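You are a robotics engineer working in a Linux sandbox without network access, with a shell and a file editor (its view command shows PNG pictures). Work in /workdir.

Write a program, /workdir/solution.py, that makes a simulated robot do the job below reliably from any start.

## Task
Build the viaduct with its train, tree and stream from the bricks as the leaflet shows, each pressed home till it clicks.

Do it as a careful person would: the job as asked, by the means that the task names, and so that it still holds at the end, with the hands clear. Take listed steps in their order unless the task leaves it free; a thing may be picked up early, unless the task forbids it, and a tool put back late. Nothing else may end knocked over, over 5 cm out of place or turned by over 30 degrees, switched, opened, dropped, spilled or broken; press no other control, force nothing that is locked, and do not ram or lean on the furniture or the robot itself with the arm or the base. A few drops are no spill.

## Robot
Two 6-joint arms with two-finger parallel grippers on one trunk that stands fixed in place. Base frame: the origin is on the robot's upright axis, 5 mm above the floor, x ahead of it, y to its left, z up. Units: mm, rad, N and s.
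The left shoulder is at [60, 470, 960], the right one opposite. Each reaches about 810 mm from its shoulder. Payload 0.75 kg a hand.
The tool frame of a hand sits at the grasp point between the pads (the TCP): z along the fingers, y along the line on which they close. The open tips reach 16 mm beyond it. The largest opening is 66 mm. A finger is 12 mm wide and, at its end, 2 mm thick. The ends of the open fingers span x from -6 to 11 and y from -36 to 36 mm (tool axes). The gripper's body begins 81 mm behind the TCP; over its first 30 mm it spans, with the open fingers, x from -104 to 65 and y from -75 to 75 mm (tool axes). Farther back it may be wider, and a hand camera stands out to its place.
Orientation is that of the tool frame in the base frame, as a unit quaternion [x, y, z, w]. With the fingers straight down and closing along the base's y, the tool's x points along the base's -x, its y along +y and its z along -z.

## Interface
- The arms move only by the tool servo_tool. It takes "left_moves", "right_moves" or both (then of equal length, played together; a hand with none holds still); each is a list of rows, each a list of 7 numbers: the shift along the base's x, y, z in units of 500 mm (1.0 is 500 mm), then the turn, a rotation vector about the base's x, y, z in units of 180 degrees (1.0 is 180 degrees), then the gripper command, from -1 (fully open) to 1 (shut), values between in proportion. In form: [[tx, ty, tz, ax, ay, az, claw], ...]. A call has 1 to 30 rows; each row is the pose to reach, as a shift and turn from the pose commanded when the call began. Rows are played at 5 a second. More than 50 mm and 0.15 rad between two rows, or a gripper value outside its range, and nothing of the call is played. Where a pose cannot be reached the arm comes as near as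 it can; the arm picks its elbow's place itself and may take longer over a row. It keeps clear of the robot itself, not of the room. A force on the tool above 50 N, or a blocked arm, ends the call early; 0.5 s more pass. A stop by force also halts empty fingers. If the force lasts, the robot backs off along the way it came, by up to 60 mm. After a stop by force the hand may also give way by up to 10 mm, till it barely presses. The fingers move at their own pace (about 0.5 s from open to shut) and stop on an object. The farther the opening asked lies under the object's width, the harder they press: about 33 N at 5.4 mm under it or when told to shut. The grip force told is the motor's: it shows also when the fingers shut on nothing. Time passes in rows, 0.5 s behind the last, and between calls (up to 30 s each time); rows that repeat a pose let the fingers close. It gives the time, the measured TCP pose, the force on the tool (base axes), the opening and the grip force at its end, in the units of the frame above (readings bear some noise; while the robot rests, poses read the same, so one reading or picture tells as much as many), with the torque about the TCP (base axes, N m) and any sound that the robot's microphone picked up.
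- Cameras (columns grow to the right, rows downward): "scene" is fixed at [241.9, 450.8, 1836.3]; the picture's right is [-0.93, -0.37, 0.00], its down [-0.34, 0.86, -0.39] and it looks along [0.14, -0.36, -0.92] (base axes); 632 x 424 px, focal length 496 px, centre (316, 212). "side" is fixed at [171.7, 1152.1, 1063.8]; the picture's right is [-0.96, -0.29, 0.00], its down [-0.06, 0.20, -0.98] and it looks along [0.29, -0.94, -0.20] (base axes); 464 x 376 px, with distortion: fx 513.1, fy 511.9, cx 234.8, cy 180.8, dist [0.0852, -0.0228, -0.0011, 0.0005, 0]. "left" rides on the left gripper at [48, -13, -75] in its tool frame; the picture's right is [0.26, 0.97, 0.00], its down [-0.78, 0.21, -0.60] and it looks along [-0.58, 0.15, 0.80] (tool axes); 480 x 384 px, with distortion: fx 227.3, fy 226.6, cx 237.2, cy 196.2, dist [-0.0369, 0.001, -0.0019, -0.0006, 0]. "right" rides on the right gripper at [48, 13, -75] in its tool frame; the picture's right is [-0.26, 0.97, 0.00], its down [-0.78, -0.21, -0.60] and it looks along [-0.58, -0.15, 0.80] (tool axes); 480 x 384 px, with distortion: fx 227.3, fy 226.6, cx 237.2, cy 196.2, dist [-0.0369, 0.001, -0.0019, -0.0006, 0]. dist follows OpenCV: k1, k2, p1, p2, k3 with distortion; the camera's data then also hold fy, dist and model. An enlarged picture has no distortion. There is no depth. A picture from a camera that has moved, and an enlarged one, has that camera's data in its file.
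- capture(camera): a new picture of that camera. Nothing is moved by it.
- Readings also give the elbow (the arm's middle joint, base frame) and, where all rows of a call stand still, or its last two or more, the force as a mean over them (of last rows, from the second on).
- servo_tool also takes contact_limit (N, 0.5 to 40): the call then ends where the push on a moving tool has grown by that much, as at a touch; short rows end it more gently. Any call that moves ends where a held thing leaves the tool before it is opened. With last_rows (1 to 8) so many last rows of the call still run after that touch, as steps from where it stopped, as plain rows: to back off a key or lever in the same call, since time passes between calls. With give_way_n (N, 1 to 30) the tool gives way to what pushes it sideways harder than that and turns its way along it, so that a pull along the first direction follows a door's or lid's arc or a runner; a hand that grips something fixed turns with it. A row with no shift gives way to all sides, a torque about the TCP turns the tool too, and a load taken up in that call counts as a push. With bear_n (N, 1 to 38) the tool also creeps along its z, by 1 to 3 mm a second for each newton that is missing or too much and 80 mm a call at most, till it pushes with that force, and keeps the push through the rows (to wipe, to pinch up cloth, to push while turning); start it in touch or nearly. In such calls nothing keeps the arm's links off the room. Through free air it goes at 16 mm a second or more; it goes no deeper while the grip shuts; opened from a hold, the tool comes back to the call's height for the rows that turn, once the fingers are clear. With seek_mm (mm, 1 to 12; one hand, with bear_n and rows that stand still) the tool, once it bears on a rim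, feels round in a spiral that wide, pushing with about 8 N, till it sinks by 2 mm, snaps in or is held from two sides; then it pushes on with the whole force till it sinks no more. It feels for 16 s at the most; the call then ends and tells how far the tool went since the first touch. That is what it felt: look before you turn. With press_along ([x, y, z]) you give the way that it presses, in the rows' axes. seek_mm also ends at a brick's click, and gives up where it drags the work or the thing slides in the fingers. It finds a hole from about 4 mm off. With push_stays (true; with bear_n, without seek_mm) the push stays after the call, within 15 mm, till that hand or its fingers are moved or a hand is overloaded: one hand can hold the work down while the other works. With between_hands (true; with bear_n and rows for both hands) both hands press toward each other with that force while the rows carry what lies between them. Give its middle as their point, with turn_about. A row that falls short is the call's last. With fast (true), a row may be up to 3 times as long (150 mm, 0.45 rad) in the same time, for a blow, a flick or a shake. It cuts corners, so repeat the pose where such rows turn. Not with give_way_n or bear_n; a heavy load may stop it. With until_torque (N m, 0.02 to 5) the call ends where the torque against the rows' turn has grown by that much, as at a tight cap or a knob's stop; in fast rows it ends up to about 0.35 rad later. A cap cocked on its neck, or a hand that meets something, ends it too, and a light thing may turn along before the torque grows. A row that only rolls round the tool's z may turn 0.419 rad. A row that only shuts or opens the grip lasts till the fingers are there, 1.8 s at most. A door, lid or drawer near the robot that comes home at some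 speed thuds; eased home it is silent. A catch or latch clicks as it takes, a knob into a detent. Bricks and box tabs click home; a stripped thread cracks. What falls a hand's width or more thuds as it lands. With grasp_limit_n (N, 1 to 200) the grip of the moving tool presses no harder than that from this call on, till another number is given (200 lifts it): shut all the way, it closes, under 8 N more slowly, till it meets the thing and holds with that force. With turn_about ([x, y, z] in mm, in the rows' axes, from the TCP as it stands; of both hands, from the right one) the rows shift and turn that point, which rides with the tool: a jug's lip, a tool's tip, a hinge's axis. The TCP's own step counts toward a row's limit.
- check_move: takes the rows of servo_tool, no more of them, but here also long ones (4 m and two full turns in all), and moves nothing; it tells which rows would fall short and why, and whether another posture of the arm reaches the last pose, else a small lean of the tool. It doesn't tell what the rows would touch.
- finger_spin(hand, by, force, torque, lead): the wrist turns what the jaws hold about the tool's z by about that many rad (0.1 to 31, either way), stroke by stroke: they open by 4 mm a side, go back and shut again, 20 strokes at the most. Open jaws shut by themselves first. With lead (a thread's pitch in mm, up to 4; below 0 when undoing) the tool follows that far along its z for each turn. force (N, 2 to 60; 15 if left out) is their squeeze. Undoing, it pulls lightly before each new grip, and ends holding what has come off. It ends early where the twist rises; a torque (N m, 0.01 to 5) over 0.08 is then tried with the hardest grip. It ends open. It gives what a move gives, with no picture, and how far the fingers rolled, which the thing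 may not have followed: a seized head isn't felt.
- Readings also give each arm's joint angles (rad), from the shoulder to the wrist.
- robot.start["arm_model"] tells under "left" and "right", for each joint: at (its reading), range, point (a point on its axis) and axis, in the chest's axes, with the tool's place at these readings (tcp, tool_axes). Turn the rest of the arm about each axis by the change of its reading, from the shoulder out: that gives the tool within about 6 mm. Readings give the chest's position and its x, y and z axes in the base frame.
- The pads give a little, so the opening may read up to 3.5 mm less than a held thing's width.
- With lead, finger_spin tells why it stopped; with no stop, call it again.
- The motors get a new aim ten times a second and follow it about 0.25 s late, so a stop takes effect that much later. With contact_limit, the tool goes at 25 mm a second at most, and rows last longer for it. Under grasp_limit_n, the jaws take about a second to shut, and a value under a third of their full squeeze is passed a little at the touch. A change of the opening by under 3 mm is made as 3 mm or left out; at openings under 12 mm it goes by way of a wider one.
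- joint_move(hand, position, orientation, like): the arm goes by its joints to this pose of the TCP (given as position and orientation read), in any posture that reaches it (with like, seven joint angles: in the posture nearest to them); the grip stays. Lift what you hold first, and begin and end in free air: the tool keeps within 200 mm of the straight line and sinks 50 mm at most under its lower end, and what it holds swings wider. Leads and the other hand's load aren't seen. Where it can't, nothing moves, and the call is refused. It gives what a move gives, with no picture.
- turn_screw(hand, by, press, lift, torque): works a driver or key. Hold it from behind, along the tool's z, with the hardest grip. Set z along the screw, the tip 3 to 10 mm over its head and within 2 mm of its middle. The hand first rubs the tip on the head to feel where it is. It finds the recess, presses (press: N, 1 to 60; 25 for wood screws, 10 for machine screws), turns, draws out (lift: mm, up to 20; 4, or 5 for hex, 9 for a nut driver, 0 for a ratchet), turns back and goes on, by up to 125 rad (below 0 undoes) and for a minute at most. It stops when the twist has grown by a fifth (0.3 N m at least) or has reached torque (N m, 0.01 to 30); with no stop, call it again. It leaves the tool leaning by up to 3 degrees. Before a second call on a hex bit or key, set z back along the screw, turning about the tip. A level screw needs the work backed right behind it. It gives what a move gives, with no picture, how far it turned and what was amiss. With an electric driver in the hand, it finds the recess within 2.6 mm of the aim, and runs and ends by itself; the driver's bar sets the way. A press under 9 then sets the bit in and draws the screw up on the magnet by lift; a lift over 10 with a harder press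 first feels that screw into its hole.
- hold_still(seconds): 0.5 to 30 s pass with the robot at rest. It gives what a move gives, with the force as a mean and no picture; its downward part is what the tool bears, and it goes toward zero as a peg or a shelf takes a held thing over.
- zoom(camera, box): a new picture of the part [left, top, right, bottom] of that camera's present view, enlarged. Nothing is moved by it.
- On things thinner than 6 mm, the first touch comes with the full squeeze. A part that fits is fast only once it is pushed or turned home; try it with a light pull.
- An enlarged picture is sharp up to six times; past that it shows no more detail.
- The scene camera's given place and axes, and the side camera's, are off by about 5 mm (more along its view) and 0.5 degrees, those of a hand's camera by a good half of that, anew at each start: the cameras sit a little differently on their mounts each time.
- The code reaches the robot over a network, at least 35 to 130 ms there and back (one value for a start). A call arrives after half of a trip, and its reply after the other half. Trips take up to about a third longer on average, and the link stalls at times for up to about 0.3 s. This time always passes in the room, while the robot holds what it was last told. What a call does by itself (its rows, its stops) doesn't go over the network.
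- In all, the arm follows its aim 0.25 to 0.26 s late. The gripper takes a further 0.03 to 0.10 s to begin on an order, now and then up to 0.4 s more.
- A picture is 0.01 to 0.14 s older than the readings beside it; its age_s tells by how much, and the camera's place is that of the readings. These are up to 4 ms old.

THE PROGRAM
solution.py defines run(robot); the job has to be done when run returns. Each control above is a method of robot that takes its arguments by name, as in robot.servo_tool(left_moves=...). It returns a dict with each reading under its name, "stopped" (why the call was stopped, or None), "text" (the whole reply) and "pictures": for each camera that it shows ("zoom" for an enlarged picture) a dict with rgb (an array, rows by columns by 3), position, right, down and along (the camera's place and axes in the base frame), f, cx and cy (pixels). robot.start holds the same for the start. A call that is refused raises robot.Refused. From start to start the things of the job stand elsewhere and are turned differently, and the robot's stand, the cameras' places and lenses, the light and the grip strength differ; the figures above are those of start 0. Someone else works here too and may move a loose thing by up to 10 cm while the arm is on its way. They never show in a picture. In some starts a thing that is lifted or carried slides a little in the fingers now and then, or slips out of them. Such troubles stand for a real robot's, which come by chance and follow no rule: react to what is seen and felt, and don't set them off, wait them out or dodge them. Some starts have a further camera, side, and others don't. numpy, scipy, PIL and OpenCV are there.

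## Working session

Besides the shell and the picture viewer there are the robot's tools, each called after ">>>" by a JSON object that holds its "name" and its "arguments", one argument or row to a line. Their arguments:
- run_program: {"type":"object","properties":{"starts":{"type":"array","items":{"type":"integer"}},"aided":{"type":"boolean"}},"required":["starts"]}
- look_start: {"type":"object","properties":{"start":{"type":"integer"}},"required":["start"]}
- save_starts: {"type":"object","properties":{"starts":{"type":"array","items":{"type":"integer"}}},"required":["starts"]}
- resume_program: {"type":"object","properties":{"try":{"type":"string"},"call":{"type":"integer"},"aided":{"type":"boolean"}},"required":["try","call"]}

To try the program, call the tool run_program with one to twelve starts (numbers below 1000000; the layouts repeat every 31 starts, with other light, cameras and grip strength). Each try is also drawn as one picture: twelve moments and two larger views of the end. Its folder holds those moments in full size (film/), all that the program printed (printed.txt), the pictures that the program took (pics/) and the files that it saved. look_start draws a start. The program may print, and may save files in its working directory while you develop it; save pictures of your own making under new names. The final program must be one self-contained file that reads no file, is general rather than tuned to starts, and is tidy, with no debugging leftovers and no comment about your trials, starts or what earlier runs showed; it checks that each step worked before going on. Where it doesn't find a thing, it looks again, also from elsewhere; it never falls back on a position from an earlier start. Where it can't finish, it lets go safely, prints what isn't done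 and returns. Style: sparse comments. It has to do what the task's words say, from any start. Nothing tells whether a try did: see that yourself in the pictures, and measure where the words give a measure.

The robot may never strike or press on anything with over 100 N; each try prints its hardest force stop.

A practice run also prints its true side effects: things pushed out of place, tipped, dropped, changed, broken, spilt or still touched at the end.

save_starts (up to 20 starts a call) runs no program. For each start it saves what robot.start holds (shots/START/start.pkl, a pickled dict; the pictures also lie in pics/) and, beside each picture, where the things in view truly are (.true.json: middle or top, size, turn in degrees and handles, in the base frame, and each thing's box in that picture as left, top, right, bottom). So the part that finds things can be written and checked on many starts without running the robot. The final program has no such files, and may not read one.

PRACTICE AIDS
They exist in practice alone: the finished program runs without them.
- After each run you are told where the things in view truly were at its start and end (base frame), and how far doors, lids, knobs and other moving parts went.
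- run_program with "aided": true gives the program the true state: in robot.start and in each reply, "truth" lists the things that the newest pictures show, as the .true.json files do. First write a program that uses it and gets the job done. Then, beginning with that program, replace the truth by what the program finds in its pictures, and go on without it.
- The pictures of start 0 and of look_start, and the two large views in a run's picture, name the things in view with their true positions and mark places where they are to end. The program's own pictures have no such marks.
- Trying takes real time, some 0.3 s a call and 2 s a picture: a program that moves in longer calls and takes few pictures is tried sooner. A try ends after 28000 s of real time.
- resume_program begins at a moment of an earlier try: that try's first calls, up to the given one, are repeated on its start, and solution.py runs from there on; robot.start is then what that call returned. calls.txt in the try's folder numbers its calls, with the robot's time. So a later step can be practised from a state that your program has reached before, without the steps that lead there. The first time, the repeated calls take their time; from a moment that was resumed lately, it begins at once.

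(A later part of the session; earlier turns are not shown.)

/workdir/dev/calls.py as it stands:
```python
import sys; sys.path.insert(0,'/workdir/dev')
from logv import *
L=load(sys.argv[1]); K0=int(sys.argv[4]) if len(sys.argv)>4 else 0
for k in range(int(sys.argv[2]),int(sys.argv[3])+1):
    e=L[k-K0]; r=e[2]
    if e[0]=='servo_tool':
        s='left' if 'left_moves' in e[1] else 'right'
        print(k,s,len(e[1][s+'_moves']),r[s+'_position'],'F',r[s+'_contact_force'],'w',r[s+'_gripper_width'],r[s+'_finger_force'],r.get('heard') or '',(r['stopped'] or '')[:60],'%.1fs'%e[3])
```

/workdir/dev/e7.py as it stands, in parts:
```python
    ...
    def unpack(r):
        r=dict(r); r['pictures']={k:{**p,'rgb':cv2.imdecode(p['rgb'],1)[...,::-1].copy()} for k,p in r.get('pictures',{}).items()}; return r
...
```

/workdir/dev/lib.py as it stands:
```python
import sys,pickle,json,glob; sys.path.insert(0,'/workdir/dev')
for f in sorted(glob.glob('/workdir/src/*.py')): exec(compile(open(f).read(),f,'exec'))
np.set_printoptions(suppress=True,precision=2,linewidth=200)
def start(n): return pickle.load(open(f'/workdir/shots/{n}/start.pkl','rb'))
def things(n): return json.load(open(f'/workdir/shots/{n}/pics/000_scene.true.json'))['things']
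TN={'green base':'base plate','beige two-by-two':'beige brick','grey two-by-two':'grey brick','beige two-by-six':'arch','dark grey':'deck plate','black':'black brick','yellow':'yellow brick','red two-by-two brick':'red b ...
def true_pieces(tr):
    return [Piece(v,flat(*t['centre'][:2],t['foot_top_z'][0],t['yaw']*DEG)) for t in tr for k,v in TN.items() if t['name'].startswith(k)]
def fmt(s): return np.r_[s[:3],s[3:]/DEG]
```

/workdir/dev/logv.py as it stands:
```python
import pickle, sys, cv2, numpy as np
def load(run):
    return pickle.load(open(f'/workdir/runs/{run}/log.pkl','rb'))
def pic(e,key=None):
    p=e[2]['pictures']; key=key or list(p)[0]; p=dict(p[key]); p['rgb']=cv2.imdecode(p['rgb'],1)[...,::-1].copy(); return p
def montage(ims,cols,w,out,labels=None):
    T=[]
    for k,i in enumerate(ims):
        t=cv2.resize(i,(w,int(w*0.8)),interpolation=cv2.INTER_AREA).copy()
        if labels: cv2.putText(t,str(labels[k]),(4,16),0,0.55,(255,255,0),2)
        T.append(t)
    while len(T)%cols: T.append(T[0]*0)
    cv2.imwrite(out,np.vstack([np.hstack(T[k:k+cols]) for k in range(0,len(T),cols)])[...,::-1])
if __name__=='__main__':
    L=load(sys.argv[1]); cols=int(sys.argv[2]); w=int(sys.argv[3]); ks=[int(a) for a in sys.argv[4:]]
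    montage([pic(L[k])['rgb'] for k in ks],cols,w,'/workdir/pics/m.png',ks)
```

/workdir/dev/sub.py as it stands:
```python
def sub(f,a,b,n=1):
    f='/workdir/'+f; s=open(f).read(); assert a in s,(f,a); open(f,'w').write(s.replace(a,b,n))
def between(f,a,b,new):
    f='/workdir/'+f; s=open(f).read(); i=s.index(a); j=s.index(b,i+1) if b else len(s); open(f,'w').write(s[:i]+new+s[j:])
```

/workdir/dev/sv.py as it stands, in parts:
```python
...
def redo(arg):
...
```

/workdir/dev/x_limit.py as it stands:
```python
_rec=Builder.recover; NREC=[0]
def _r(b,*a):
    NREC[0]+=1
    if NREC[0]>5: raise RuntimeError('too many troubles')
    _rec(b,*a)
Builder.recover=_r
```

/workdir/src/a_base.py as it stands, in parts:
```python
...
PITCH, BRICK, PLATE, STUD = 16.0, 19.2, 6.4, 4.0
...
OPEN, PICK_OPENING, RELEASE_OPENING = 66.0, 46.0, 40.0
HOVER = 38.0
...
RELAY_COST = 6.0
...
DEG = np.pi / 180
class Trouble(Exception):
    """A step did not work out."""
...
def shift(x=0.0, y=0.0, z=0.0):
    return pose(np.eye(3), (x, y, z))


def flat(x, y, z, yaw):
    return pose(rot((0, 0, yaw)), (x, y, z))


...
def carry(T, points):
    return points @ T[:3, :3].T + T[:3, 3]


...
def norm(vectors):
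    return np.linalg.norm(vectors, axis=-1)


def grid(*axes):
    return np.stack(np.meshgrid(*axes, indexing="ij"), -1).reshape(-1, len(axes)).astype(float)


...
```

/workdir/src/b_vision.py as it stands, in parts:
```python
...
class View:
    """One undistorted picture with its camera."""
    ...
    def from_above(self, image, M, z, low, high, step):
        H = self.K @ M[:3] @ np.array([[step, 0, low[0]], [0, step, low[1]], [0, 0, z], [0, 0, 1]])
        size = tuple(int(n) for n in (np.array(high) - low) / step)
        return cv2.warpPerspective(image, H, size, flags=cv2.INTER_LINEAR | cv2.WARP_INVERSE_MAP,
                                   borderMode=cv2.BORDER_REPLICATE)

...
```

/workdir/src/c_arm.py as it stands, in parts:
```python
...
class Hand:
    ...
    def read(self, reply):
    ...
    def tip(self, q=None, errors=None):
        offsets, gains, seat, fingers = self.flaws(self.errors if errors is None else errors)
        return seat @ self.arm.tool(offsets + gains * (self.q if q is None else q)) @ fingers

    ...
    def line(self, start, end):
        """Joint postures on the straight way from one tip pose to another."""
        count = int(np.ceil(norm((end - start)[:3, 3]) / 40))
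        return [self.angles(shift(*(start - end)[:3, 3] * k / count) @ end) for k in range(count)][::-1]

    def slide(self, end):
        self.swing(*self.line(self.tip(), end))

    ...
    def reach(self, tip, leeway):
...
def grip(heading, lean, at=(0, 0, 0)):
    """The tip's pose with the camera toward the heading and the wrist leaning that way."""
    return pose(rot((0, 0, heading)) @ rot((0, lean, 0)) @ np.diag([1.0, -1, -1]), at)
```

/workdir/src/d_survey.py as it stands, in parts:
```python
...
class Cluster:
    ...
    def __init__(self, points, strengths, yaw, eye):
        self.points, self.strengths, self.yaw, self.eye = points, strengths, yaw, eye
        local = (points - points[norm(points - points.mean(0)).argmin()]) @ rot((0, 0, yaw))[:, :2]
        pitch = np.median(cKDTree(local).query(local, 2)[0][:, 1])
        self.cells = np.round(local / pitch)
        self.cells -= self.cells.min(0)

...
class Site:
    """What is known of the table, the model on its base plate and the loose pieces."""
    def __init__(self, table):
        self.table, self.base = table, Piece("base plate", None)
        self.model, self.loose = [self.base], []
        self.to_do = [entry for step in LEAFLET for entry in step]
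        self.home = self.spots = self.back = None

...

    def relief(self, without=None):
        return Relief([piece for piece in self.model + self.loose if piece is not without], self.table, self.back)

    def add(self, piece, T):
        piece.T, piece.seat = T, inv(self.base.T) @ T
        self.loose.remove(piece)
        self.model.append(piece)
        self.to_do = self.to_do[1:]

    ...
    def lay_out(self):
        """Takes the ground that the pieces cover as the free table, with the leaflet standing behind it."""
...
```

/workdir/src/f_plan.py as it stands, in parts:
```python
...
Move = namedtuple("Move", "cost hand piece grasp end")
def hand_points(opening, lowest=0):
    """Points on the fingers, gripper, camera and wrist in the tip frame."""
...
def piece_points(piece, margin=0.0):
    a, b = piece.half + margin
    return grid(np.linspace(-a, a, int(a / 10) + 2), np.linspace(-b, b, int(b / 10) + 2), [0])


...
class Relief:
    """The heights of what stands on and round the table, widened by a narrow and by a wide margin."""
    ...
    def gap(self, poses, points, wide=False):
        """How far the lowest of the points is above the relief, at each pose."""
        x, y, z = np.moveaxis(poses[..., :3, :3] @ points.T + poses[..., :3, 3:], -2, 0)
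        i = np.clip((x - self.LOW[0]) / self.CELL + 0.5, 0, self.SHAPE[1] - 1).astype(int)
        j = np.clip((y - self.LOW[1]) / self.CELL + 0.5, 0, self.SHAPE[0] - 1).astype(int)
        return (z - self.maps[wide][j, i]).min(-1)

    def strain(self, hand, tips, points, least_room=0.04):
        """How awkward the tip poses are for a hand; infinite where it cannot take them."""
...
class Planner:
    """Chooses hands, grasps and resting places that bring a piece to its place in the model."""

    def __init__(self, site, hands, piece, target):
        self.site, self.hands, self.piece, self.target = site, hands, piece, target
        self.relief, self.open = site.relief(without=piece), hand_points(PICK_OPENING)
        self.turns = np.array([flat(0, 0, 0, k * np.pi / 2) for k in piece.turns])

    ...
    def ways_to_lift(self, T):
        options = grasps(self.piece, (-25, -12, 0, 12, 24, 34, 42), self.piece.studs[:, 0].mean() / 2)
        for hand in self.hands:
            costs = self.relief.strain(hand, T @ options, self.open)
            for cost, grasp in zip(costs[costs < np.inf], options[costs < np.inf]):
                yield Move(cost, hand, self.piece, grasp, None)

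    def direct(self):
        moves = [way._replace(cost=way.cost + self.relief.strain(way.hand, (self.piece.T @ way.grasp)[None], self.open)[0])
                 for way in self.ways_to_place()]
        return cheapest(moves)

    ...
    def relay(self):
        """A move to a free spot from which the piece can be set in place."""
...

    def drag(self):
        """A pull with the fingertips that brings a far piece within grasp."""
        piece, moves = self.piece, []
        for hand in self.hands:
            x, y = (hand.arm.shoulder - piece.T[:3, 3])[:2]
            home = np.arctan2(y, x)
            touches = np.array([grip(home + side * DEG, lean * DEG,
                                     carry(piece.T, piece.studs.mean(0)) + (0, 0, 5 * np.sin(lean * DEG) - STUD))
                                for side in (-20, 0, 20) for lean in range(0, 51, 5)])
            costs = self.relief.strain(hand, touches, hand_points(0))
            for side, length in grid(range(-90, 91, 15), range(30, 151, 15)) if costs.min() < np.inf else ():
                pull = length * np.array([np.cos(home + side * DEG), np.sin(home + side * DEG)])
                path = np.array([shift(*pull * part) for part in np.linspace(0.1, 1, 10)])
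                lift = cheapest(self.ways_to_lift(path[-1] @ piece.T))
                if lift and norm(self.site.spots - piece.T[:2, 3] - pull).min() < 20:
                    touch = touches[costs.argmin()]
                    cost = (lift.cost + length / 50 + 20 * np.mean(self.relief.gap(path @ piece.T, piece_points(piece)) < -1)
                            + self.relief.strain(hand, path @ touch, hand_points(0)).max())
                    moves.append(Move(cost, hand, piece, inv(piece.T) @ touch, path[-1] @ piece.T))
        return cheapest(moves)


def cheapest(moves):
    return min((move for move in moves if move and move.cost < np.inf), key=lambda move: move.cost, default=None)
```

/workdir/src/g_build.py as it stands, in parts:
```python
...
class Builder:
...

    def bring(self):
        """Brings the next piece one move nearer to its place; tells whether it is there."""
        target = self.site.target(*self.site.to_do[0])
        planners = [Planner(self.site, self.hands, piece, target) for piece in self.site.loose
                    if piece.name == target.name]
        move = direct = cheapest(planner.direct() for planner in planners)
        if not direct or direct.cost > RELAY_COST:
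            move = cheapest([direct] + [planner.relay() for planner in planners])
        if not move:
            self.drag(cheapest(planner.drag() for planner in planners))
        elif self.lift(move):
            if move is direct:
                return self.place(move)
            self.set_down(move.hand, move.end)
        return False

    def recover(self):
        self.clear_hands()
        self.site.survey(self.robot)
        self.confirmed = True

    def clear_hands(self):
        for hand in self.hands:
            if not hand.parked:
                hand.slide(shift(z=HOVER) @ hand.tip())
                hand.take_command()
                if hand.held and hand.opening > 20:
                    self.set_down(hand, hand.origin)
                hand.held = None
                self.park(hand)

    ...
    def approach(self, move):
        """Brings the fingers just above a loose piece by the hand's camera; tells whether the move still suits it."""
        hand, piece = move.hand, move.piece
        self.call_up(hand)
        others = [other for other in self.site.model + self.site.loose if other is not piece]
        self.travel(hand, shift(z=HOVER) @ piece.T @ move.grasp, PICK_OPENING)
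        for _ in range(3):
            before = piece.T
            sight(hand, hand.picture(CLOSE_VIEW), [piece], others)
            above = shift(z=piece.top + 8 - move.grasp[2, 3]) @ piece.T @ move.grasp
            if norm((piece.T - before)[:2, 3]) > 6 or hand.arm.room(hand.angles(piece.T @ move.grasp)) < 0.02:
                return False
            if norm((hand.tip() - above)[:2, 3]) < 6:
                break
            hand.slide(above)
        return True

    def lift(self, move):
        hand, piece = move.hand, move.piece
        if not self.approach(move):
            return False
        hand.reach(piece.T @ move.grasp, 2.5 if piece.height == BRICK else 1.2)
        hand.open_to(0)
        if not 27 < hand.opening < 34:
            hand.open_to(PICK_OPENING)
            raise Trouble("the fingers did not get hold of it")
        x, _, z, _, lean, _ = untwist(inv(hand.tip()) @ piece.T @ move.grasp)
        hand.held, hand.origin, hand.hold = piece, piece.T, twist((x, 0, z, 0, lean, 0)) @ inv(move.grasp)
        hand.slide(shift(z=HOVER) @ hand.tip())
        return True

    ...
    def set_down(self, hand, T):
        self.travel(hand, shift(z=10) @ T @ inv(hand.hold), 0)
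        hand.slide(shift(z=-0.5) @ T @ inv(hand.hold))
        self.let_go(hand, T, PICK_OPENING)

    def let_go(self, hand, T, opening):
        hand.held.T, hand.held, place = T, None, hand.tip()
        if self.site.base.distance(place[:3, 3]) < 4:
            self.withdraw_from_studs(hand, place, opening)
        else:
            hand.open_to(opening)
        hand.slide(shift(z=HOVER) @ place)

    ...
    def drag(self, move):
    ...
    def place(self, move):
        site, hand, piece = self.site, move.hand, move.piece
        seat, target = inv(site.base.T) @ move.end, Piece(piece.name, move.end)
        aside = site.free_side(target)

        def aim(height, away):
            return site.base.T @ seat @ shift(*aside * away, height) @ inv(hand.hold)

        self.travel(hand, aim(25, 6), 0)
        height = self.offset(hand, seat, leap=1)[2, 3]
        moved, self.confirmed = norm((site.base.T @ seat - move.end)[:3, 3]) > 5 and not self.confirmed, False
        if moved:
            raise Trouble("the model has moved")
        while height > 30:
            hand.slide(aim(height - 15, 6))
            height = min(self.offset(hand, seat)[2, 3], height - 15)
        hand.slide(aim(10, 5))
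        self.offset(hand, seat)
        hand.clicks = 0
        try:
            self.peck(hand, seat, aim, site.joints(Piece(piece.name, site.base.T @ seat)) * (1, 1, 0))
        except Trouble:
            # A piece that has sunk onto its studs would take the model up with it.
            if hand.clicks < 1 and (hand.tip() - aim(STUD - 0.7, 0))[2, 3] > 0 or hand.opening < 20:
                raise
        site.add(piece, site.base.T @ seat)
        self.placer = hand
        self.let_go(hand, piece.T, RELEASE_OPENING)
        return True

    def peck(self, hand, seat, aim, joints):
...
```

```bash
cd /workdir && python3 - <<'E'
exec(open('/workdir/dev/lib.py').read())
ims=[]
for n in range(31):
    v=View(start(n)['pictures']['scene']); T=true_pieces(things(n)); s=Site(T[0].T[2,3]); s.base.T=T[0].T; s.loose=T[1:]; s.lay_out()
    C=np.vstack([carry(p.T,piece_points(p)) for p in T])[:,:2]; a=s.back[:2]; sd=C@(-a[1],a[0]); mid=(sd.max()+sd.min())/2
    F=flat(*(a*s.back[2]+np.array([-a[1],a[0]])*mid),s.table,np.arctan2(a[1],a[0]))
    im=np.ascontiguousarray(v.from_above(v.rgb,inv(v.T)@F,0,np.array([-100,-420]),np.array([200,420]),3).transpose(1,0,2)[::-1,::-1])
    w=np.ptp(sd)/2/3; cv2.line(im,(int(140-w),66),(int(140+w),66),(255,0,0)); 
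    for k in(-1,1): cv2.line(im,(int(140+k*(w-25)),0),(int(140+k*(w-25)),66),(255,0,0))
    ims.append(im)
ims+=[ims[0]*0]*4
cv2.imwrite('/workdir/pics/m.png',np.vstack([np.hstack(ims[k:k+5]) for k in range(0,35,5)])[...,::-1])
E
```

```text
(no output)
```

View /workdir/pics/m.png

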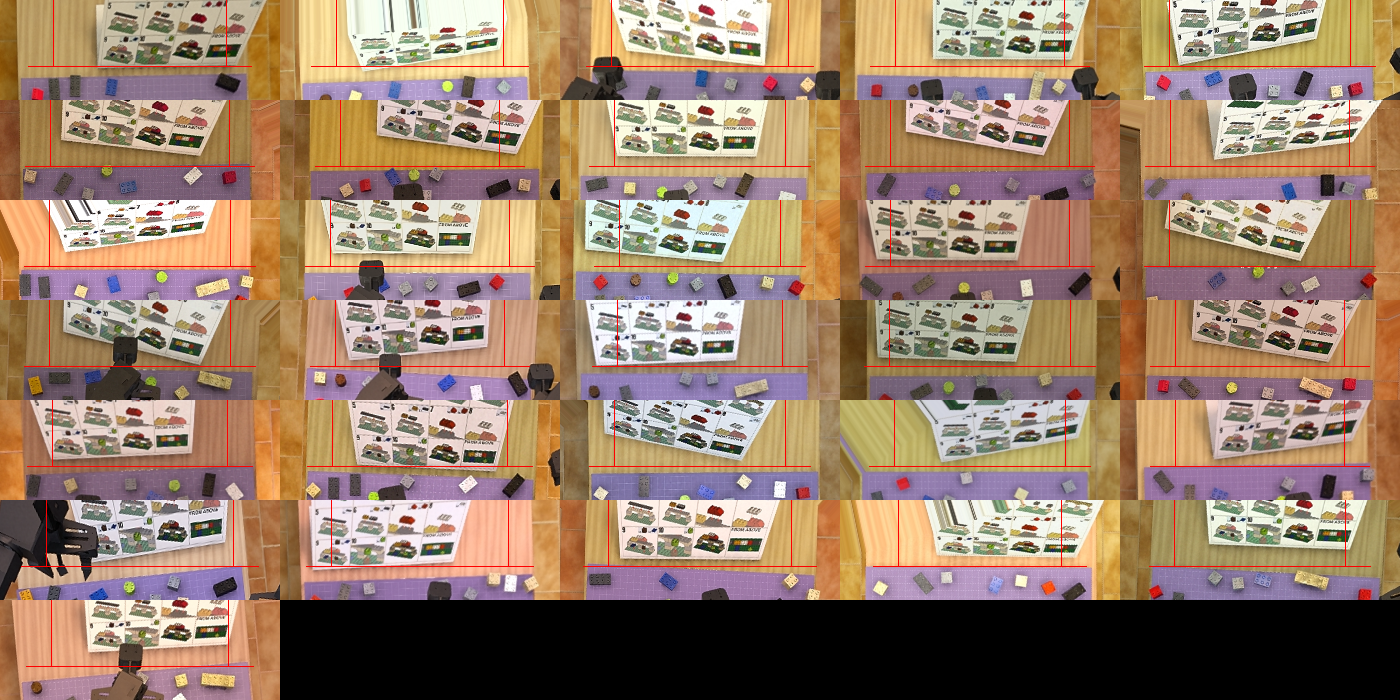

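```bash
cd /workdir && python3 - <<'E'
exec(open('/workdir/dev/sub.py').read())
between('src/f_plan.py','    def drag(self):','def cheapest','''    def drag(self):
        """A pull with the fingertips that brings a piece to where it can be grasped."""
        piece, moves = self.piece, []
        pulls = [shift(length * np.cos(way * DEG), length * np.sin(way * DEG))
                 for way, length in grid(range(0, 360, 15), range(30, 151, 15))]
        ends = [(pull, cheapest(self.ways_to_lift(pull @ piece.T))) for pull in pulls
                if norm(self.site.spots - (pull @ piece.T)[:2, 3]).min() < 12]
        top = carry(piece.T, piece.studs.mean(0))
        touches = np.array([grip(heading * DEG, lean * DEG, top + (0, 0, 5 * np.sin(lean * DEG) - STUD))
                            for heading, lean in grid(range(0, 360, 15), range(0, 51, 5))])
        for hand in self.hands:
            best = touches[self.relief.strain(hand, touches, hand_points(0)).argsort()[:6]]
            for pull, lift in (end for end in ends if end[1]):
                path = np.linspace(np.eye(4), pull, 10)
                costs = self.relief.strain(hand, path[:, None] @ best, hand_points(0)).max(0)
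                bumps = np.mean(self.relief.gap(path[1:] @ piece.T, piece_points(piece)) < -1)
                moves.append(Move(lift.cost + norm(pull[:3, 3]) / 50 + 20 * bumps + costs.min(), hand, piece,
                                  inv(piece.T) @ best[costs.argmin()], pull @ piece.T))
        return cheapest(moves)


''')
sub('src/f_plan.py','''    def __init__(self, site, hands, piece, target):''','''    def __init__(self, site, hands, piece, target, daring=0.0):''')
sub('src/f_plan.py','site.relief(without=piece), hand_points','site.relief(piece, daring), hand_points')
between('src/d_survey.py','    def relief(self','    def add(self','''    def relief(self, without=None, daring=0.0):
        pieces = [piece for piece in self.model + self.loose if piece is not without]
        return Relief(pieces, self.table, self.back + (0, 0, daring))

''')
between('src/g_build.py','    def bring(self):','    def recover','''    def choose(self):
        """The best next move for the next piece, and whether it ends in the model, on the table or as a drag."""
        target = self.site.target(*self.site.to_do[0])
        for daring in (0, 12, 25):
            planners = [Planner(self.site, self.hands, piece, target, daring) for piece in self.site.loose
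                        if piece.name == target.name]
            move = direct = cheapest(planner.direct() for planner in planners)
            if not direct or direct.cost > RELAY_COST:
                move = cheapest([direct] + [planner.relay() for planner in planners])
            if move:
                return move, "place" if move is direct else "relay"
            move = cheapest(planner.drag() for planner in planners)
            if move:
                return move, "drag"
        raise Trouble("none is seen within reach")

    def bring(self):
        """Brings the next piece one move nearer to its place; tells whether it is there."""
        move, purpose = self.choose()
        if not self.approach(move):
            return False
        if purpose == "drag":
            self.drag(move)
            return False
        self.lift(move)
        if purpose == "place":
            self.place(move)
        else:
            self.set_down(move.hand, move.end)
        return purpose == "place"

''')
sub('src/g_build.py','''        if not self.approach(move):
            return False
        hand.reach(piece.T @ move.grasp''','''        hand.reach(piece.T @ move.grasp''')
sub('src/g_build.py','''        hand.slide(shift(z=HOVER) @ hand.tip())
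        return True

    def check_hold''','''        hand.slide(shift(z=HOVER) @ hand.tip())

    def check_hold''')
sub('src/g_build.py','''        if not move:
            raise Trouble("none is seen within reach")
        hand, piece = move.hand, move.piece
        if not self.approach(move):
            return
''','''        hand, piece = move.hand, move.piece
''')
sub('src/g_build.py','''        self.let_go(hand, piece.T, RELEASE_OPENING)
        return True
''','''        self.let_go(hand, piece.T, RELEASE_OPENING)
''')
E
cat > dev/t_plan.py <<'E'
# offline planner: layouts from truth (15 pieces) or from runs' first survey
exec(open('/workdir/dev/sv.py').read())
import time
class R: pass
for n in sys.argv[1:] or range(31):
    r=R()
    if 'start' in str(n): r.start=unpack(load(n)[0][2]); s=redo(n)[0]
    else: r.start=start(n); T=true_pieces(things(n)); s=Site(T[0].T[2,3]); s.base.T=T[0].T; s.loose=T[1:]
    b=Builder(r); b.site=s; s.lay_out(); s.base.T=min((s.base.T@flat(0,0,0,t) for t in (0,np.pi)),key=b.effort); out=[]; t=time.time()
    while s.to_do:
        tg=s.target(*s.to_do[0])
        if not [p for p in s.loose if p.name==tg.name]: s.loose.append(tg); s.add(tg,tg.T); continue
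        for _ in range(5):
            try: m,k=b.choose()
            except Trouble: out.append('NONE:'+tg.name); p=[p for p in s.loose if p.name==tg.name][0]; s.add(p,tg.T); break
            if k!='place' or m.cost>6: out.append('%s%.0f'%(k[0],m.cost))
            if k=='place': s.add(m.piece,m.end); break
            m.piece.T=m.end
        else: out.append('LOOP'); s.add(m.piece,tg.T)
    print(n,*out,'t%.0f'%(time.time()-t),end=' | ',flush=True)
E
(python3 dev/t_plan.py $(seq 0 15) > /tmp/a.txt & python3 dev/t_plan.py $(seq 16 30) > /tmp/b.txt; wait; cat /tmp/a.txt /tmp/b.txt); EXTRA=dev/x_limit.py ./mk.sh && python3 dev/mock.py 2
```

```text
0 r8 r8 p6 d4 r9 r7 d3 t4 | 1 r7 p8 r8 p8 r9 d4 r8 r7 t5 | 2 d9 r10 r8 d5 r11 t4 | 3 r7 r7 r8 r7 t4 | 4 r7 r7 p10 d3 r8 r7 r11 t5 | 5 r8 r8 r7 r8 t3 | 6 r7 d3 r7 r7 t3 | 7 p7 p7 p8 p7 t3 | 8 p7 p10 p10 r14 r14 t3 | 9 r9 d6 r8 d5 r7 p10 t6 | 10 r7 r7 d1 r7 r7 r7 t5 | 11 p7 d4 r8 r9 t4 | 12 r10 d7 p10 r8 r13 t3 | 13 r12 p13 p8 p6 t2 | 14 p8 r7 r13 r8 r9 t3 | 15 r8 r8 d5 r8 d2 r7 p7 t4 | 16 p8 r9 r8 t2 | 17 p6 r8 d5 d12 r8 r7 t4 | 18 p7 p10 t4 | 19 p6 t1 | 20 t1 | 21 p6 r7 t3 | 22 p7 r7 r7 r8 t5 | 23 p7 p6 p7 r8 t5 | 24 p8 p12 p8 t1 | 25 r8 d6 t2 | 26 r9 d8 p11 d7 r8 r8 d3 t4 | 27 p8 d3 p7 r8 t4 | 28 p9 p6 t1 | 29 p7 p10 t3 | 30 d5 d2 d2 p7 t4 | built
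2 sim time 544
```

>>> {"name": "run_program", "arguments": {
  "starts": [33,48,57,61,32,43],
  "aided": true
}}

```text
start 33: the program ran to its end; ended at 239 s after 242 calls; force stops 0; side effects: viaduct on the floor; picture: runs/020_start33/film.png
truly, at the start (base frame, mm): green base plate middle [403.0, 223.0, 751.0], turned 87.0 degrees; beige two-by-two brick middle [515.0, 430.0, 757.0], turned 22.0 degrees; beige two-by-two brick middle [597.0, -97.0, 757.0], turned -46.0 degrees; beige two-by-two brick middle [403.0, -9.0, 757.0], turned 75.0 degrees; grey two-by-two brick middle [610.0, 130.0, 757.0], turned 160.0 degrees; grey two-by-two brick middle [322.0, 266.0, 757.0], turned 13.0 degrees; grey two-by-two brick middle [570.0, 215.0, 757.0], turned 108.0 degrees; beige two-by-six arch brick middle [514.0, -78.0, 757.0], turned -179.0 degrees; beige two-by-six arch brick middle [343.0, 33.0, 757.0], turned -94.0 degrees; dark grey two-by-four building plate middle [627.0, 478.0, 751.0], turned 111.0 degrees; dark grey two-by-four building plate middle [437.0, 503.0, 751.0], turned -97.0 degrees; dark grey two-by-four building plate middle [588.0, 370.0, 751.0], turned 157.0 degrees; black two-by-four brick middle [552.0, 5.0, 757.0], turned -94.0 degrees; yellow two-by-three brick middle [367.0, 546.0, 757.0], turned -36.0 degrees; red two-by-two brick middle [608.0, 13.0, 757.0], turned 141.0 degrees; red two-by-two sloped brick middle [368.0, 490.0, 757.0], turned 2.0 degrees
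truly, at the end (base frame, mm): green base plate middle [401.0, 221.0, 751.0], turned 87.0 degrees; beige two-by-two brick middle [381.0, 126.0, 764.0], turned 177.0 degrees; beige two-by-two brick middle [390.0, 318.0, 763.0], turned 177.0 degrees; beige two-by-two brick middle [385.0, 222.0, 764.0], turned -3.0 degrees; grey two-by-two brick middle [385.0, 222.0, 783.0], turned -93.0 degrees; grey two-by-two brick middle [370.0, 909.0, 14.0], turned 105.0 degrees; grey two-by-two brick middle [381.0, 126.0, 783.0], turned 177.0 degrees; beige two-by-six arch brick middle [501.0, -78.0, 757.0], turned -176.0 degrees; beige two-by-six arch brick middle [343.0, 33.0, 757.0], turned -94.0 degrees; dark grey two-by-four building plate middle [627.0, 478.0, 751.0], turned 111.0 degrees; dark grey two-by-four building plate middle [437.0, 503.0, 751.0], turned -97.0 degrees; dark grey two-by-four building plate middle [588.0, 370.0, 751.0], turned 157.0 degrees; black two-by-four brick middle [552.0, 5.0, 757.0], turned -94.0 degrees; yellow two-by-three brick middle [367.0, 546.0, 757.0], turned -36.0 degrees; red two-by-two brick middle [608.0, 13.0, 757.0], turned 141.0 degrees; red two-by-two sloped brick middle [368.0, 490.0, 757.0], turned 2.0 degrees
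While setting the beige brick in place: no studs where the beige brick should be. Looking again.
While setting the grey brick in place: none is seen within reach. Looking again.
While setting the grey brick in place: none is seen within reach. Looking again.
While setting the grey brick in place: none is seen within reach. Looking again.
While setting the grey brick in place: none is seen within reach. Looking again.
While setting the grey brick in place: none is seen within reach. Looking again.
EXC ~~~~~~~~~~^^
  File "solution.py", line 1520, in _r
    if NREC[0]>5: raise RuntimeError('too many troubles')
                  ^^^^^^^^^^^^^^^^^^^^^^^^^^^^^^^^^^^^^^^
RuntimeError: too many troubles

start 48: the program ran to its end; ended at 557 s after 456 calls; force stops 0; side effects: none; picture: runs/020_start48/film.png
truly, at the start (base frame, mm): green base plate middle [412.0, 153.0, 753.0], turned 94.0 degrees; beige two-by-two brick middle [534.0, 435.0, 759.0], turned -15.0 degrees; beige two-by-two brick middle [440.0, -8.0, 759.0], turned -98.0 degrees; beige two-by-two brick middle [370.0, -133.0, 759.0], turned 11.0 degrees; grey two-by-two brick middle [648.0, 117.0, 759.0], turned -77.0 degrees; grey two-by-two brick middle [514.0, -154.0, 759.0], turned -167.0 degrees; grey two-by-two brick middle [643.0, 194.0, 759.0], turned -18.0 degrees; beige two-by-six arch brick middle [625.0, -1.0, 759.0], turned -73.0 degrees; beige two-by-six arch brick middle [374.0, -42.0, 759.0], turned -88.0 degrees; dark grey two-by-four building plate middle [476.0, 440.0, 753.0], turned 95.0 degrees; dark grey two-by-four building plate middle [413.0, 435.0, 753.0], turned -90.0 degrees; dark grey two-by-four building plate middle [586.0, 368.0, 753.0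], turned 18.0 degrees; black two-by-four brick middle [516.0, -83.0, 759.0], turned -134.0 degrees; yellow two-by-three brick middle [354.0, 318.0, 759.0], turned -101.0 degrees; red two-by-two brick middle [430.0, -82.0, 759.0], turned -53.0 degrees; red two-by-two sloped brick middle [409.0, 349.0, 759.0], turned 144.0 degrees
truly, at the end (base frame, mm): green base plate middle [430.0, 125.0, 753.0], turned 97.0 degrees; beige two-by-two brick middle [434.0, 222.0, 766.0], turned 97.0 degrees; beige two-by-two brick middle [446.0, 127.0, 766.0], turned -173.0 degrees; beige two-by-two brick middle [458.0, 32.0, 766.0], turned 7.0 degrees; grey two-by-two brick middle [458.0, 32.0, 785.0], turned 7.0 degrees; grey two-by-two brick middle [446.0, 127.0, 785.0], turned -83.0 degrees; grey two-by-two brick middle [434.0, 222.0, 785.0], turned -83.0 degrees; beige two-by-six arch brick middle [452.0, 79.0, 804.0], turned -83.0 degrees; beige two-by-six arch brick middle [440.0, 174.0, 804.0], turned -83.0 degrees; dark grey two-by-four building plate middle [438.0, 190.0, 817.0], turned -83.0 degrees; dark grey two-by-four building plate middle [446.0, 127.0, 817.0], turned 97.0 degrees; dark grey two-by-four building plate middle [454.0, 63.0, 817.0], turned -83.0 degrees; black two-by-four brick middle [485.0, -141.0, 759.0], turned -133.0 degrees; yellow two-by-three brick middle [439.0, 182.0, 830.0], turned -83.0 degrees; red two-by-two brick middle [430.0, -82.0, 759.0], turned -53.0 degrees; red two-by-two sloped brick middle [409.0, 349.0, 759.0], turned 144.0 degrees
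While setting the arch in place: none is seen within reach. Looking again.
Not finished: setting the black brick in place failed. Still to add: black brick, red brick, red slope, white plate, blue plate, brown round brick, lime round brick.

start 57: the program ran to its end; ended at 171 s after 182 calls; force stops 0; side effects: none; picture: runs/020_start57/film.png
truly, at the start (base frame, mm): green base plate middle [390.0, 129.0, 756.0], turned 96.0 degrees; beige two-by-two brick middle [524.0, 304.0, 763.0], turned -102.0 degrees; beige two-by-two brick middle [646.0, -66.0, 763.0], turned 90.0 degrees; beige two-by-two brick middle [638.0, -175.0, 763.0], turned -150.0 degrees; grey two-by-two brick middle [599.0, 301.0, 763.0], turned -80.0 degrees; grey two-by-two brick middle [598.0, 1.0, 763.0], turned -115.0 degrees; grey two-by-two brick middle [619.0, 83.0, 763.0], turned -162.0 degrees; beige two-by-six arch brick middle [427.0, -124.0, 763.0], turned -84.0 degrees; beige two-by-six arch brick middle [349.0, -86.0, 763.0], turned -118.0 degrees; dark grey two-by-four building plate middle [407.0, 434.0, 756.0], turned 137.0 degrees; dark grey two-by-four building plate middle [497.0, 414.0, 756.0], turned -86.0 degrees; dark grey two-by-four building plate middle [583.0, 374.0, 756.0], turned -13.0 degrees; black two-by-four brick middle [502.0, -66.0, 763.0], turned 61.0 degrees; yellow two-by-three brick middle [313.0, 392.0, 763.0], turned 177.0 degrees; red two-by-two brick middle [487.0, 26.0, 763.0], turned -133.0 degrees; red two-by-two sloped brick middle [551.0, 457.0, 763.0], turned 145.0 degrees
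truly, at the end (base frame, mm): green base plate middle [406.0, 115.0, 756.0], turned 94.0 degrees; beige two-by-two brick middle [414.0, 212.0, 769.0], turned 4.0 degrees; beige two-by-two brick middle [647.0, -66.0, 763.0], turned 90.0 degrees; beige two-by-two brick middle [638.0, -175.0, 763.0], turned -150.0 degrees; grey two-by-two brick middle [599.0, 301.0, 763.0], turned -80.0 degrees; grey two-by-two brick middle [598.0, 0.0, 763.0], turned -115.0 degrees; grey two-by-two brick middle [619.0, 83.0, 763.0], turned -162.0 degrees; beige two-by-six arch brick middle [427.0, -124.0, 763.0], turned -84.0 degrees; beige two-by-six arch brick middle [349.0, -86.0, 763.0], turned -118.0 degrees; dark grey two-by-four building plate middle [407.0, 434.0, 756.0], turned 137.0 degrees; dark grey two-by-four building plate middle [497.0, 414.0, 756.0], turned -86.0 degrees; dark grey two-by-four building plate middle [583.0, 374.0, 756.0], turned -13.0 degrees; black two-by-four brick middle [502.0, -66.0, 763.0], turned 61.0 degrees; yellow two-by-three brick middle [313.0, 392.0, 763.0], turned 177.0 degrees; red two-by-two brick middle [487.0, 26.0, 763.0], turned -133.0 degrees; red two-by-two sloped brick middle [552.0, 457.0, 763.0], turned 145.0 degrees
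While setting the beige brick in place: the right camera does not recognise the pieces. Looking again.
While setting the beige brick in place: the right camera does not recognise the pieces. Looking again.
While setting the beige brick in place: the right camera does not recognise the pieces. Looking again.
While setting the beige brick in place: the right camera does not recognise the pieces. Looking again.
While setting the beige brick in place: the right camera does not recognise the pieces. Looking again.
While setting the beige brick in place: the right camera does not recognise the pieces. Looking again.
EXC ~~~~~~~~~~^^
  File "solution.py", line 1520, in _r
    if NREC[0]>5: raise RuntimeError('too many troubles')
                  ^^^^^^^^^^^^^^^^^^^^^^^^^^^^^^^^^^^^^^^
RuntimeError: too many troubles

start 61: the program ran to its end; ended at 235 s after 274 calls; force stops 0; side effects: viaduct on the floor; picture: runs/020_start61/film.png
truly, at the start (base frame, mm): green base plate middle [365.0, 285.0, 745.0], turned 106.0 degrees; beige two-by-two brick middle [388.0, 502.0, 752.0], turned 107.0 degrees; beige two-by-two brick middle [603.0, 212.0, 752.0], turned 114.0 degrees; beige two-by-two brick middle [471.0, 36.0, 752.0], turned -101.0 degrees; grey two-by-two brick middle [518.0, 315.0, 752.0], turned -93.0 degrees; grey two-by-two brick middle [292.0, 231.0, 752.0], turned -164.0 degrees; grey two-by-two brick middle [587.0, 328.0, 752.0], turned 159.0 degrees; beige two-by-six arch brick middle [622.0, 105.0, 752.0], turned 94.0 degrees; beige two-by-six arch brick middle [391.0, -22.0, 752.0], turned 24.0 degrees; dark grey two-by-four building plate middle [308.0, 552.0, 745.0], turned 129.0 degrees; dark grey two-by-four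 building plate middle [272.0, 453.0, 745.0], turned -58.0 degrees; dark grey two-by-four building plate middle [478.0, 534.0, 745.0], turned -48.0 degrees; black two-by-four brick middle [532.0, 78.0, 752.0], turned -83.0 degrees; yellow two-by-three brick middle [249.0, 553.0, 752.0], turned -72.0 degrees; red two-by-two brick middle [538.0, -4.0, 752.0], turned -109.0 degrees; red two-by-two sloped brick middle [391.0, 616.0, 752.0], turned -25.0 degrees
truly, at the end (base frame, mm): 
While setting the grey brick in place: something is in the way. Looking again.
While setting the grey brick in place: none is seen within reach. Looking again.
While setting the grey brick in place: none is seen within reach. Looking again.
While setting the grey brick in place: none is seen within reach. Looking again.
While setting the grey brick in place: none is seen within reach. Looking again.
While setting the grey brick in place: none is seen within reach. Looking again.
EXC ~~~~~~~~~~^^
  File "solution.py", line 1520, in _r
    if NREC[0]>5: raise RuntimeError('too many troubles')
                  ^^^^^^^^^^^^^^^^^^^^^^^^^^^^^^^^^^^^^^^
RuntimeError: too many troubles

start 32: the program ran to its end; ended at 802 s after 600 calls; force stops 0; side effects: none; picture: runs/020_start32/film.png
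truly, at the start (base frame, mm): green base plate middle [414.0, 139.0, 740.0], turned 96.0 degrees; beige two-by-two brick middle [625.0, 237.0, 747.0], turned -116.0 degrees; beige two-by-two brick middle [409.0, -155.0, 747.0], turned -166.0 degrees; beige two-by-two brick middle [402.0, -215.0, 747.0], turned -167.0 degrees; grey two-by-two brick middle [565.0, 208.0, 747.0], turned 88.0 degrees; grey two-by-two brick middle [590.0, -204.0, 747.0], turned -141.0 degrees; grey two-by-two brick middle [547.0, -35.0, 747.0], turned 19.0 degrees; beige two-by-six arch brick middle [323.0, -47.0, 747.0], turned -69.0 degrees; beige two-by-six arch brick middle [286.0, -192.0, 747.0], turned 76.0 degrees; dark grey two-by-four building plate middle [505.0, 354.0, 740.0], turned 86.0 degrees; dark grey two-by-four building plate middle [442.0, 360.0, 740.0], turned -100.0 degrees; dark grey two-by-four building plate middle [559.0, 283.0, 740.0], turned -98.0 degrees; black two-by-four brick middle [606.0, -100.0, 747.0], turned -18.0 degrees; yellow two-by-three brick middle [365.0, 318.0, 747.0], turned 83.0 degrees; red two-by-two brick middle [466.0, -219.0, 747.0], turned -148.0 degrees; red two-by-two sloped brick middle [568.0, 361.0, 747.0], turned 87.0 degrees
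truly, at the end (base frame, mm): green base plate middle [405.0, 145.0, 740.0], turned 96.0 degrees; beige two-by-two brick middle [411.0, 242.0, 753.0], turned -174.0 degrees; beige two-by-two brick middle [421.0, 146.0, 753.0], turned 6.0 degrees; beige two-by-two brick middle [430.0, 51.0, 753.0], turned -84.0 degrees; grey two-by-two brick middle [411.0, 242.0, 773.0], turned 6.0 degrees; grey two-by-two brick middle [421.0, 146.0, 772.0], turned 96.0 degrees; grey two-by-two brick middle [430.0, 51.0, 772.0], turned 96.0 degrees; beige two-by-six arch brick middle [416.0, 194.0, 792.0], turned -84.0 degrees; beige two-by-six arch brick middle [425.0, 99.0, 792.0], turned -84.0 degrees; dark grey two-by-four building plate middle [427.0, 83.0, 804.0], turned 96.0 degrees; dark grey two-by-four building plate middle [414.0, 210.0, 804.0], turned 96.0 degrees; dark grey two-by-four building plate middle [420.0, 146.0, 804.0], turned -84.0 degrees; black two-by-four brick middle [422.0, 130.0, 817.0], turned -84.0 degrees; yellow two-by-three brick middle [415.0, 202.0, 817.0], turned -84.0 degrees; red two-by-two brick middle [420.0, 146.0, 837.0], turned -174.0 degrees; red two-by-two sloped brick middle [424.0, 114.0, 837.0], turned -84.0 degrees

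start 43: the program ran to its end; ended at 663 s after 537 calls; force stops 0; side effects: none; picture: runs/020_start43/film.png
truly, at the start (base frame, mm): green base plate middle [412.0, 110.0, 739.0], turned 78.0 degrees; beige two-by-two brick middle [515.0, 265.0, 745.0], turned 95.0 degrees; beige two-by-two brick middle [581.0, -166.0, 745.0], turned 64.0 degrees; beige two-by-two brick middle [363.0, -130.0, 745.0], turned -120.0 degrees; grey two-by-two brick middle [498.0, 96.0, 745.0], turned 142.0 degrees; grey two-by-two brick middle [398.0, -75.0, 745.0], turned 122.0 degrees; grey two-by-two brick middle [620.0, 42.0, 745.0], turned -68.0 degrees; beige two-by-six arch brick middle [454.0, -186.0, 745.0], turned 147.0 degrees; beige two-by-six arch brick middle [322.0, -67.0, 745.0], turned -104.0 degrees; dark grey two-by-four building plate middle [404.0, 309.0, 739.0], turned -138.0 degrees; dark grey two-by-four building plate middle [619.0, 335.0, 739.0], turned 177.0 degrees; dark grey two-by-four building plate middle [604.0, 279.0, 739.0], turned 176.0 degrees; black two-by-four brick middle [596.0, -46.0, 745.0], turned -169.0 degrees; yellow two-by-three brick middle [511.0, 332.0, 745.0], turned -138.0 degrees; red two-by-two brick middle [549.0, -251.0, 745.0], turned 136.0 degrees; red two-by-two sloped brick middle [687.0, 323.0, 745.0], turned 116.0 degrees
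truly, at the end (base frame, mm): green base plate middle [407.0, 111.0, 739.0], turned 80.0 degrees; beige two-by-two brick middle [440.0, 202.0, 752.0], turned 80.0 degrees; beige two-by-two brick middle [423.0, 108.0, 752.0], turned 80.0 degrees; beige two-by-two brick middle [406.0, 13.0, 752.0], turned -10.0 degrees; grey two-by-two brick middle [440.0, 202.0, 771.0], turned -100.0 degrees; grey two-by-two brick middle [423.0, 108.0, 771.0], turned 170.0 degrees; grey two-by-two brick middle [406.0, 13.0, 771.0], turned -10.0 degrees; beige two-by-six arch brick middle [415.0, 61.0, 790.0], turned -100.0 degrees; beige two-by-six arch brick middle [431.0, 155.0, 790.0], turned -100.0 degrees; dark grey two-by-four building plate middle [434.0, 171.0, 803.0], turned 80.0 degrees; dark grey two-by-four building plate middle [423.0, 108.0, 803.0], turned -100.0 degrees; dark grey two-by-four building plate middle [412.0, 45.0, 803.0], turned 80.0 degrees; black two-by-four brick middle [420.0, 92.0, 816.0], turned -100.0 degrees; yellow two-by-three brick middle [432.0, 163.0, 816.0], turned -100.0 degrees; red two-by-two brick middle [423.0, 108.0, 835.0], turned 80.0 degrees; red two-by-two sloped brick middle [417.0, 76.0, 835.0], turned -100.0 degrees
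```

```bash
cd /workdir && cat > dev/tr.py <<'E'
# compact digest of a run's trace; uneventful moves are shown as peck counts only (-a: all)
import sys,re
ALL='-a' in sys.argv
for run in [a for a in sys.argv[1:] if a!='-a']:
    lines=['']; n=0
    def flush():
        global n
        if n: lines[-1]+=' o%d'%n; n=0
    for l in open(f'/workdir/runs/{run}/trace.txt'):
        w=l.split()
        if not l.startswith('#'):
            if w and not l.startswith(' ') and 'Error' in l: flush(); lines[-1]+=' '+l.rstrip()[:150]
            continue
        if w[1]=='off': n+=1; continue
        if w[1] in('reach','fingers','Traceback'): continue
        if w[1]=='sight':
            v=[float(a) for a in re.findall(r'-?\d+\.\d*',l)]
            if max(map(abs,v))>6: flush(); lines[-1]+=' S(%s)'%' '.join('%.0f'%a for a in v)
            continue
        flush()
        if w[1]=='==': lines.append(w[0])
        elif w[1] in('lift','drag'): lines[-1]+=' %s %s %s c%s ln%s'%(w[1],w[2][0],' '.join(w[3:w.index('cost')]).replace(' brick',''),w[w.index('cost')+1],w[w.index('lean')+1])
        elif w[1]=='press': lines[-1]+=' P'+w[2][:2]
        elif w[1]=='gap': lines[-1]+=' g'+w[2]
        elif w[1]=='!': lines[-1]+=' !'+' '.join(a for a in w[2:] if a!='None')[:100]
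        elif w[1]=='survey': lines[-1]+=' survey %s/%s'%(w[2],w[4])
        elif w[1]=='TROUBLE': lines[-1]+=' '+w[0]+' T:'+' '.join(w[2:])[:50]
        else: lines[-1]+=' '+' '.join(w[1:])[:70]
    flush(); out='--- '+run; last=None
    for l in lines:
        m=re.fullmatch(r'#\d+ lift \w [a-z ]+ c\S+ ln\S+( o(\d+)( P\d+ o\d)?( g\S+)? !click P\d+ g\S+)?( END.*)?',l); key=re.sub(r'#\d+','',l)
        if m and not ALL and int(m[2] or 0)<20: out+=' '+(m[2] or 'R')+('p' if m[3] else '')+('f' if m[4] else '')+(m[5] or '')
        elif key==last: out+=' "'
        else: out+='\n'+l+' |'
        last=key
    print(out)
E
python3 dev/tr.py 020_start{33,48,57,61,32,43}
```

```text
--- 020_start33
 survey 19/19 |
#18 S(-1 1 -0 5 0 -8) !thud #24 T:no studs where the beige brick should be !thud survey 18/19 | 6 4
#81 drag r beige c7.7 ln30 |
#91 drag r beige c21.3 ln30 | R 7pf 5pf 5
#183 #183 T:none is seen within reach survey 13/14 | " " "
#242 #242 T:none is seen within reach RuntimeError: too many troubles END real=475 |
--- 020_start48
 survey 19/19 |
#17 #20 T:the deck plate is not where it was lift l beige c0.6 ln-0 o5 !click P18 g1.00 | 6 6 7
#111 S(-1 -15 -0 -4 -2 -1) #115 T:the white plate is not where it was #115 T:the lime round brick is not where it was lift r grey c9.5 ln-12 | 5pf
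#154 drag l grey c5.2 ln30 |
#161 lift l grey c3.0 ln-12 o4 P18 o10 P18 o10 !click P18 g0.20 | 5
#239 #239 T:none is seen within reach survey 12/12 |
#255 drag r arch c14.6 ln45 | 10 5 7 8pf 10
#401 drag r black c1.4 ln10 |
#407 drag r black c1.0 ln5 |
#412 drag r black c0.9 ln-0 | "
#422 drag r black c1.0 ln-0 |
#427 drag r black c0.9 ln5 |
#433 drag r black c1.0 ln-0 |
#438 drag r black c0.9 ln-0 |
#443 drag r black c1.0 ln-0 |
#448 drag r black c0.9 ln-0 #453 T:setting the black brick in place failed END real=1234 |
--- 020_start57
 survey 19/19 |
#18 #21 T:no studs where the beige brick should be #21 T:the grey brick is not where it was #21 T:the deck plate is not where it was #21 T:the deck plate is not where it was lift l beige c0.6 ln-0 o7 P18 o7 P18 o5 P18 o4 !click P18 g1.19 |
#78 #82 T:the right camera does not recognise the pieces survey 18/18 | " " " "
#179 #182 T:the right camera does not recognise the pieces RuntimeError: too many troubles END real=392 |
--- 020_start61
 survey 19/19 | 7 4 6
#86 S(12 1 -0 0 0 1) | 9pf
#122 lift l grey c1.2 ln-12 o10 #147 T:something is in the way !thud survey 14/15 | 13
#207 #207 T:none is seen within reach survey 13/14 | " " "
#274 #274 T:none is seen within reach RuntimeError: too many troubles END real=615 |
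--- 020_start32
 survey 19/19 |
#16 S(0 -2 1 0 8 3) lift l beige c1.6 ln10 o5 P18 o1 g0.36 !click P18 g-0.01 | R 4 R 8 4 R 11pf 4 11 R 10 4pf 5 6 6
#365 drag r black c3.8 ln25 | R
#382 lift l black c1.2 ln-0 o7 P24 o1 g0.27 P18 g-0.14 !click P24 g-0.58 | R 4 6 R 4 10 7pf R 4 END real=1456
--- 020_start43
 survey 19/19 |
#16 lift l beige c0.7 ln-0 o4 !click P18 !pop g0.38 !click P18 g0.27 |
#45 #49 T:the red brick is not where it was #49 T:the white plate is not where it was #49 T:the base plate is not where it was lift r beige c9.8 ln35 o4 !click P18 g0.51 | 6 5pf 7pf
#148 drag l grey c7.2 ln35 | 6pf 4 6
#223 lift l deck plate c0.7 ln-0 o8 P24 o1 g1.26 P18 g0.91 P24 g0.69 !click P24 g-0.05 | 6pf 4 4 5 R 4 R 5 R 5 10 12pf 6 END real=1302
```

```bash
cd /workdir && sed -n 2,12p runs/020_start33/trace.txt | cut -c1-120; python3 dev/calls.py 020_start33 19 27; grep -h fingers runs/020_start*/trace.txt | head -12 | tr '\n' ' '; python3 dev/st.py 500 020_start33 20 21 24 020_start57 21 81 82
```

```text
#18 == ('beige brick', 1) t=8 real=22
#20 fingers 1.00
#21   sight beige brick [-0.8  0.9 -0.3] hand [ 4.6  0.4 -7.8]
#21   sight grey brick [-1.7 -1.1 -0.4] hand [-0.8 -1.4  3.9]
#21   sight deck plate [-0.5 -0.4  0. ] hand [-0.6 -1.4  2.7]
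#21   sight brown round brick [ 0.1 -0.5 -0.6] hand [-0.1 -0.1  0. ]
#22   sight beige brick [-0.3 -0.3  0.3] hand [-0.5  0.2 -0.2]
#22   sight deck plate [ 0.1  0.2 -0.2] hand [-0.1 -0.3  0.3]
#22   sight brown round brick [-0.1  0.1  0.3] hand [-0. -0.  0.]
#23   ! thud None
#24 TROUBLE no studs where the beige brick should be
19 left 13 [316.5, 442.2, 916.9] F [0.3, -0.4, 1.3] w 66.0 0.1   8.3s
23 left 18 [512.5, 432.2, 811.1] F [-6.3, 0.9, 1.2] w 46.0 0.0 thud  5.0s
25 left 3 [510.6, 432.1, 845.1] F [-0.8, -0.5, -2.6] w 46.0 0.1 thud  1.4s
27 left 29 [37.1, 240.5, 1040.4] F [-0.5, -4.6, 2.2] w 66.0 0.0   5.5s
#18 fingers 0.99 #49 fingers 1.00 #20 fingers 1.00 #84 fingers 0.99 #18 fingers 0.99 #48 fingers 1.00 #19 fingers 0.97 #114 fingers 1.00 #20 fingers 1.00 #81 fingers 0.99 #101 fingers 0.97 #121 fingers 0.97 
```

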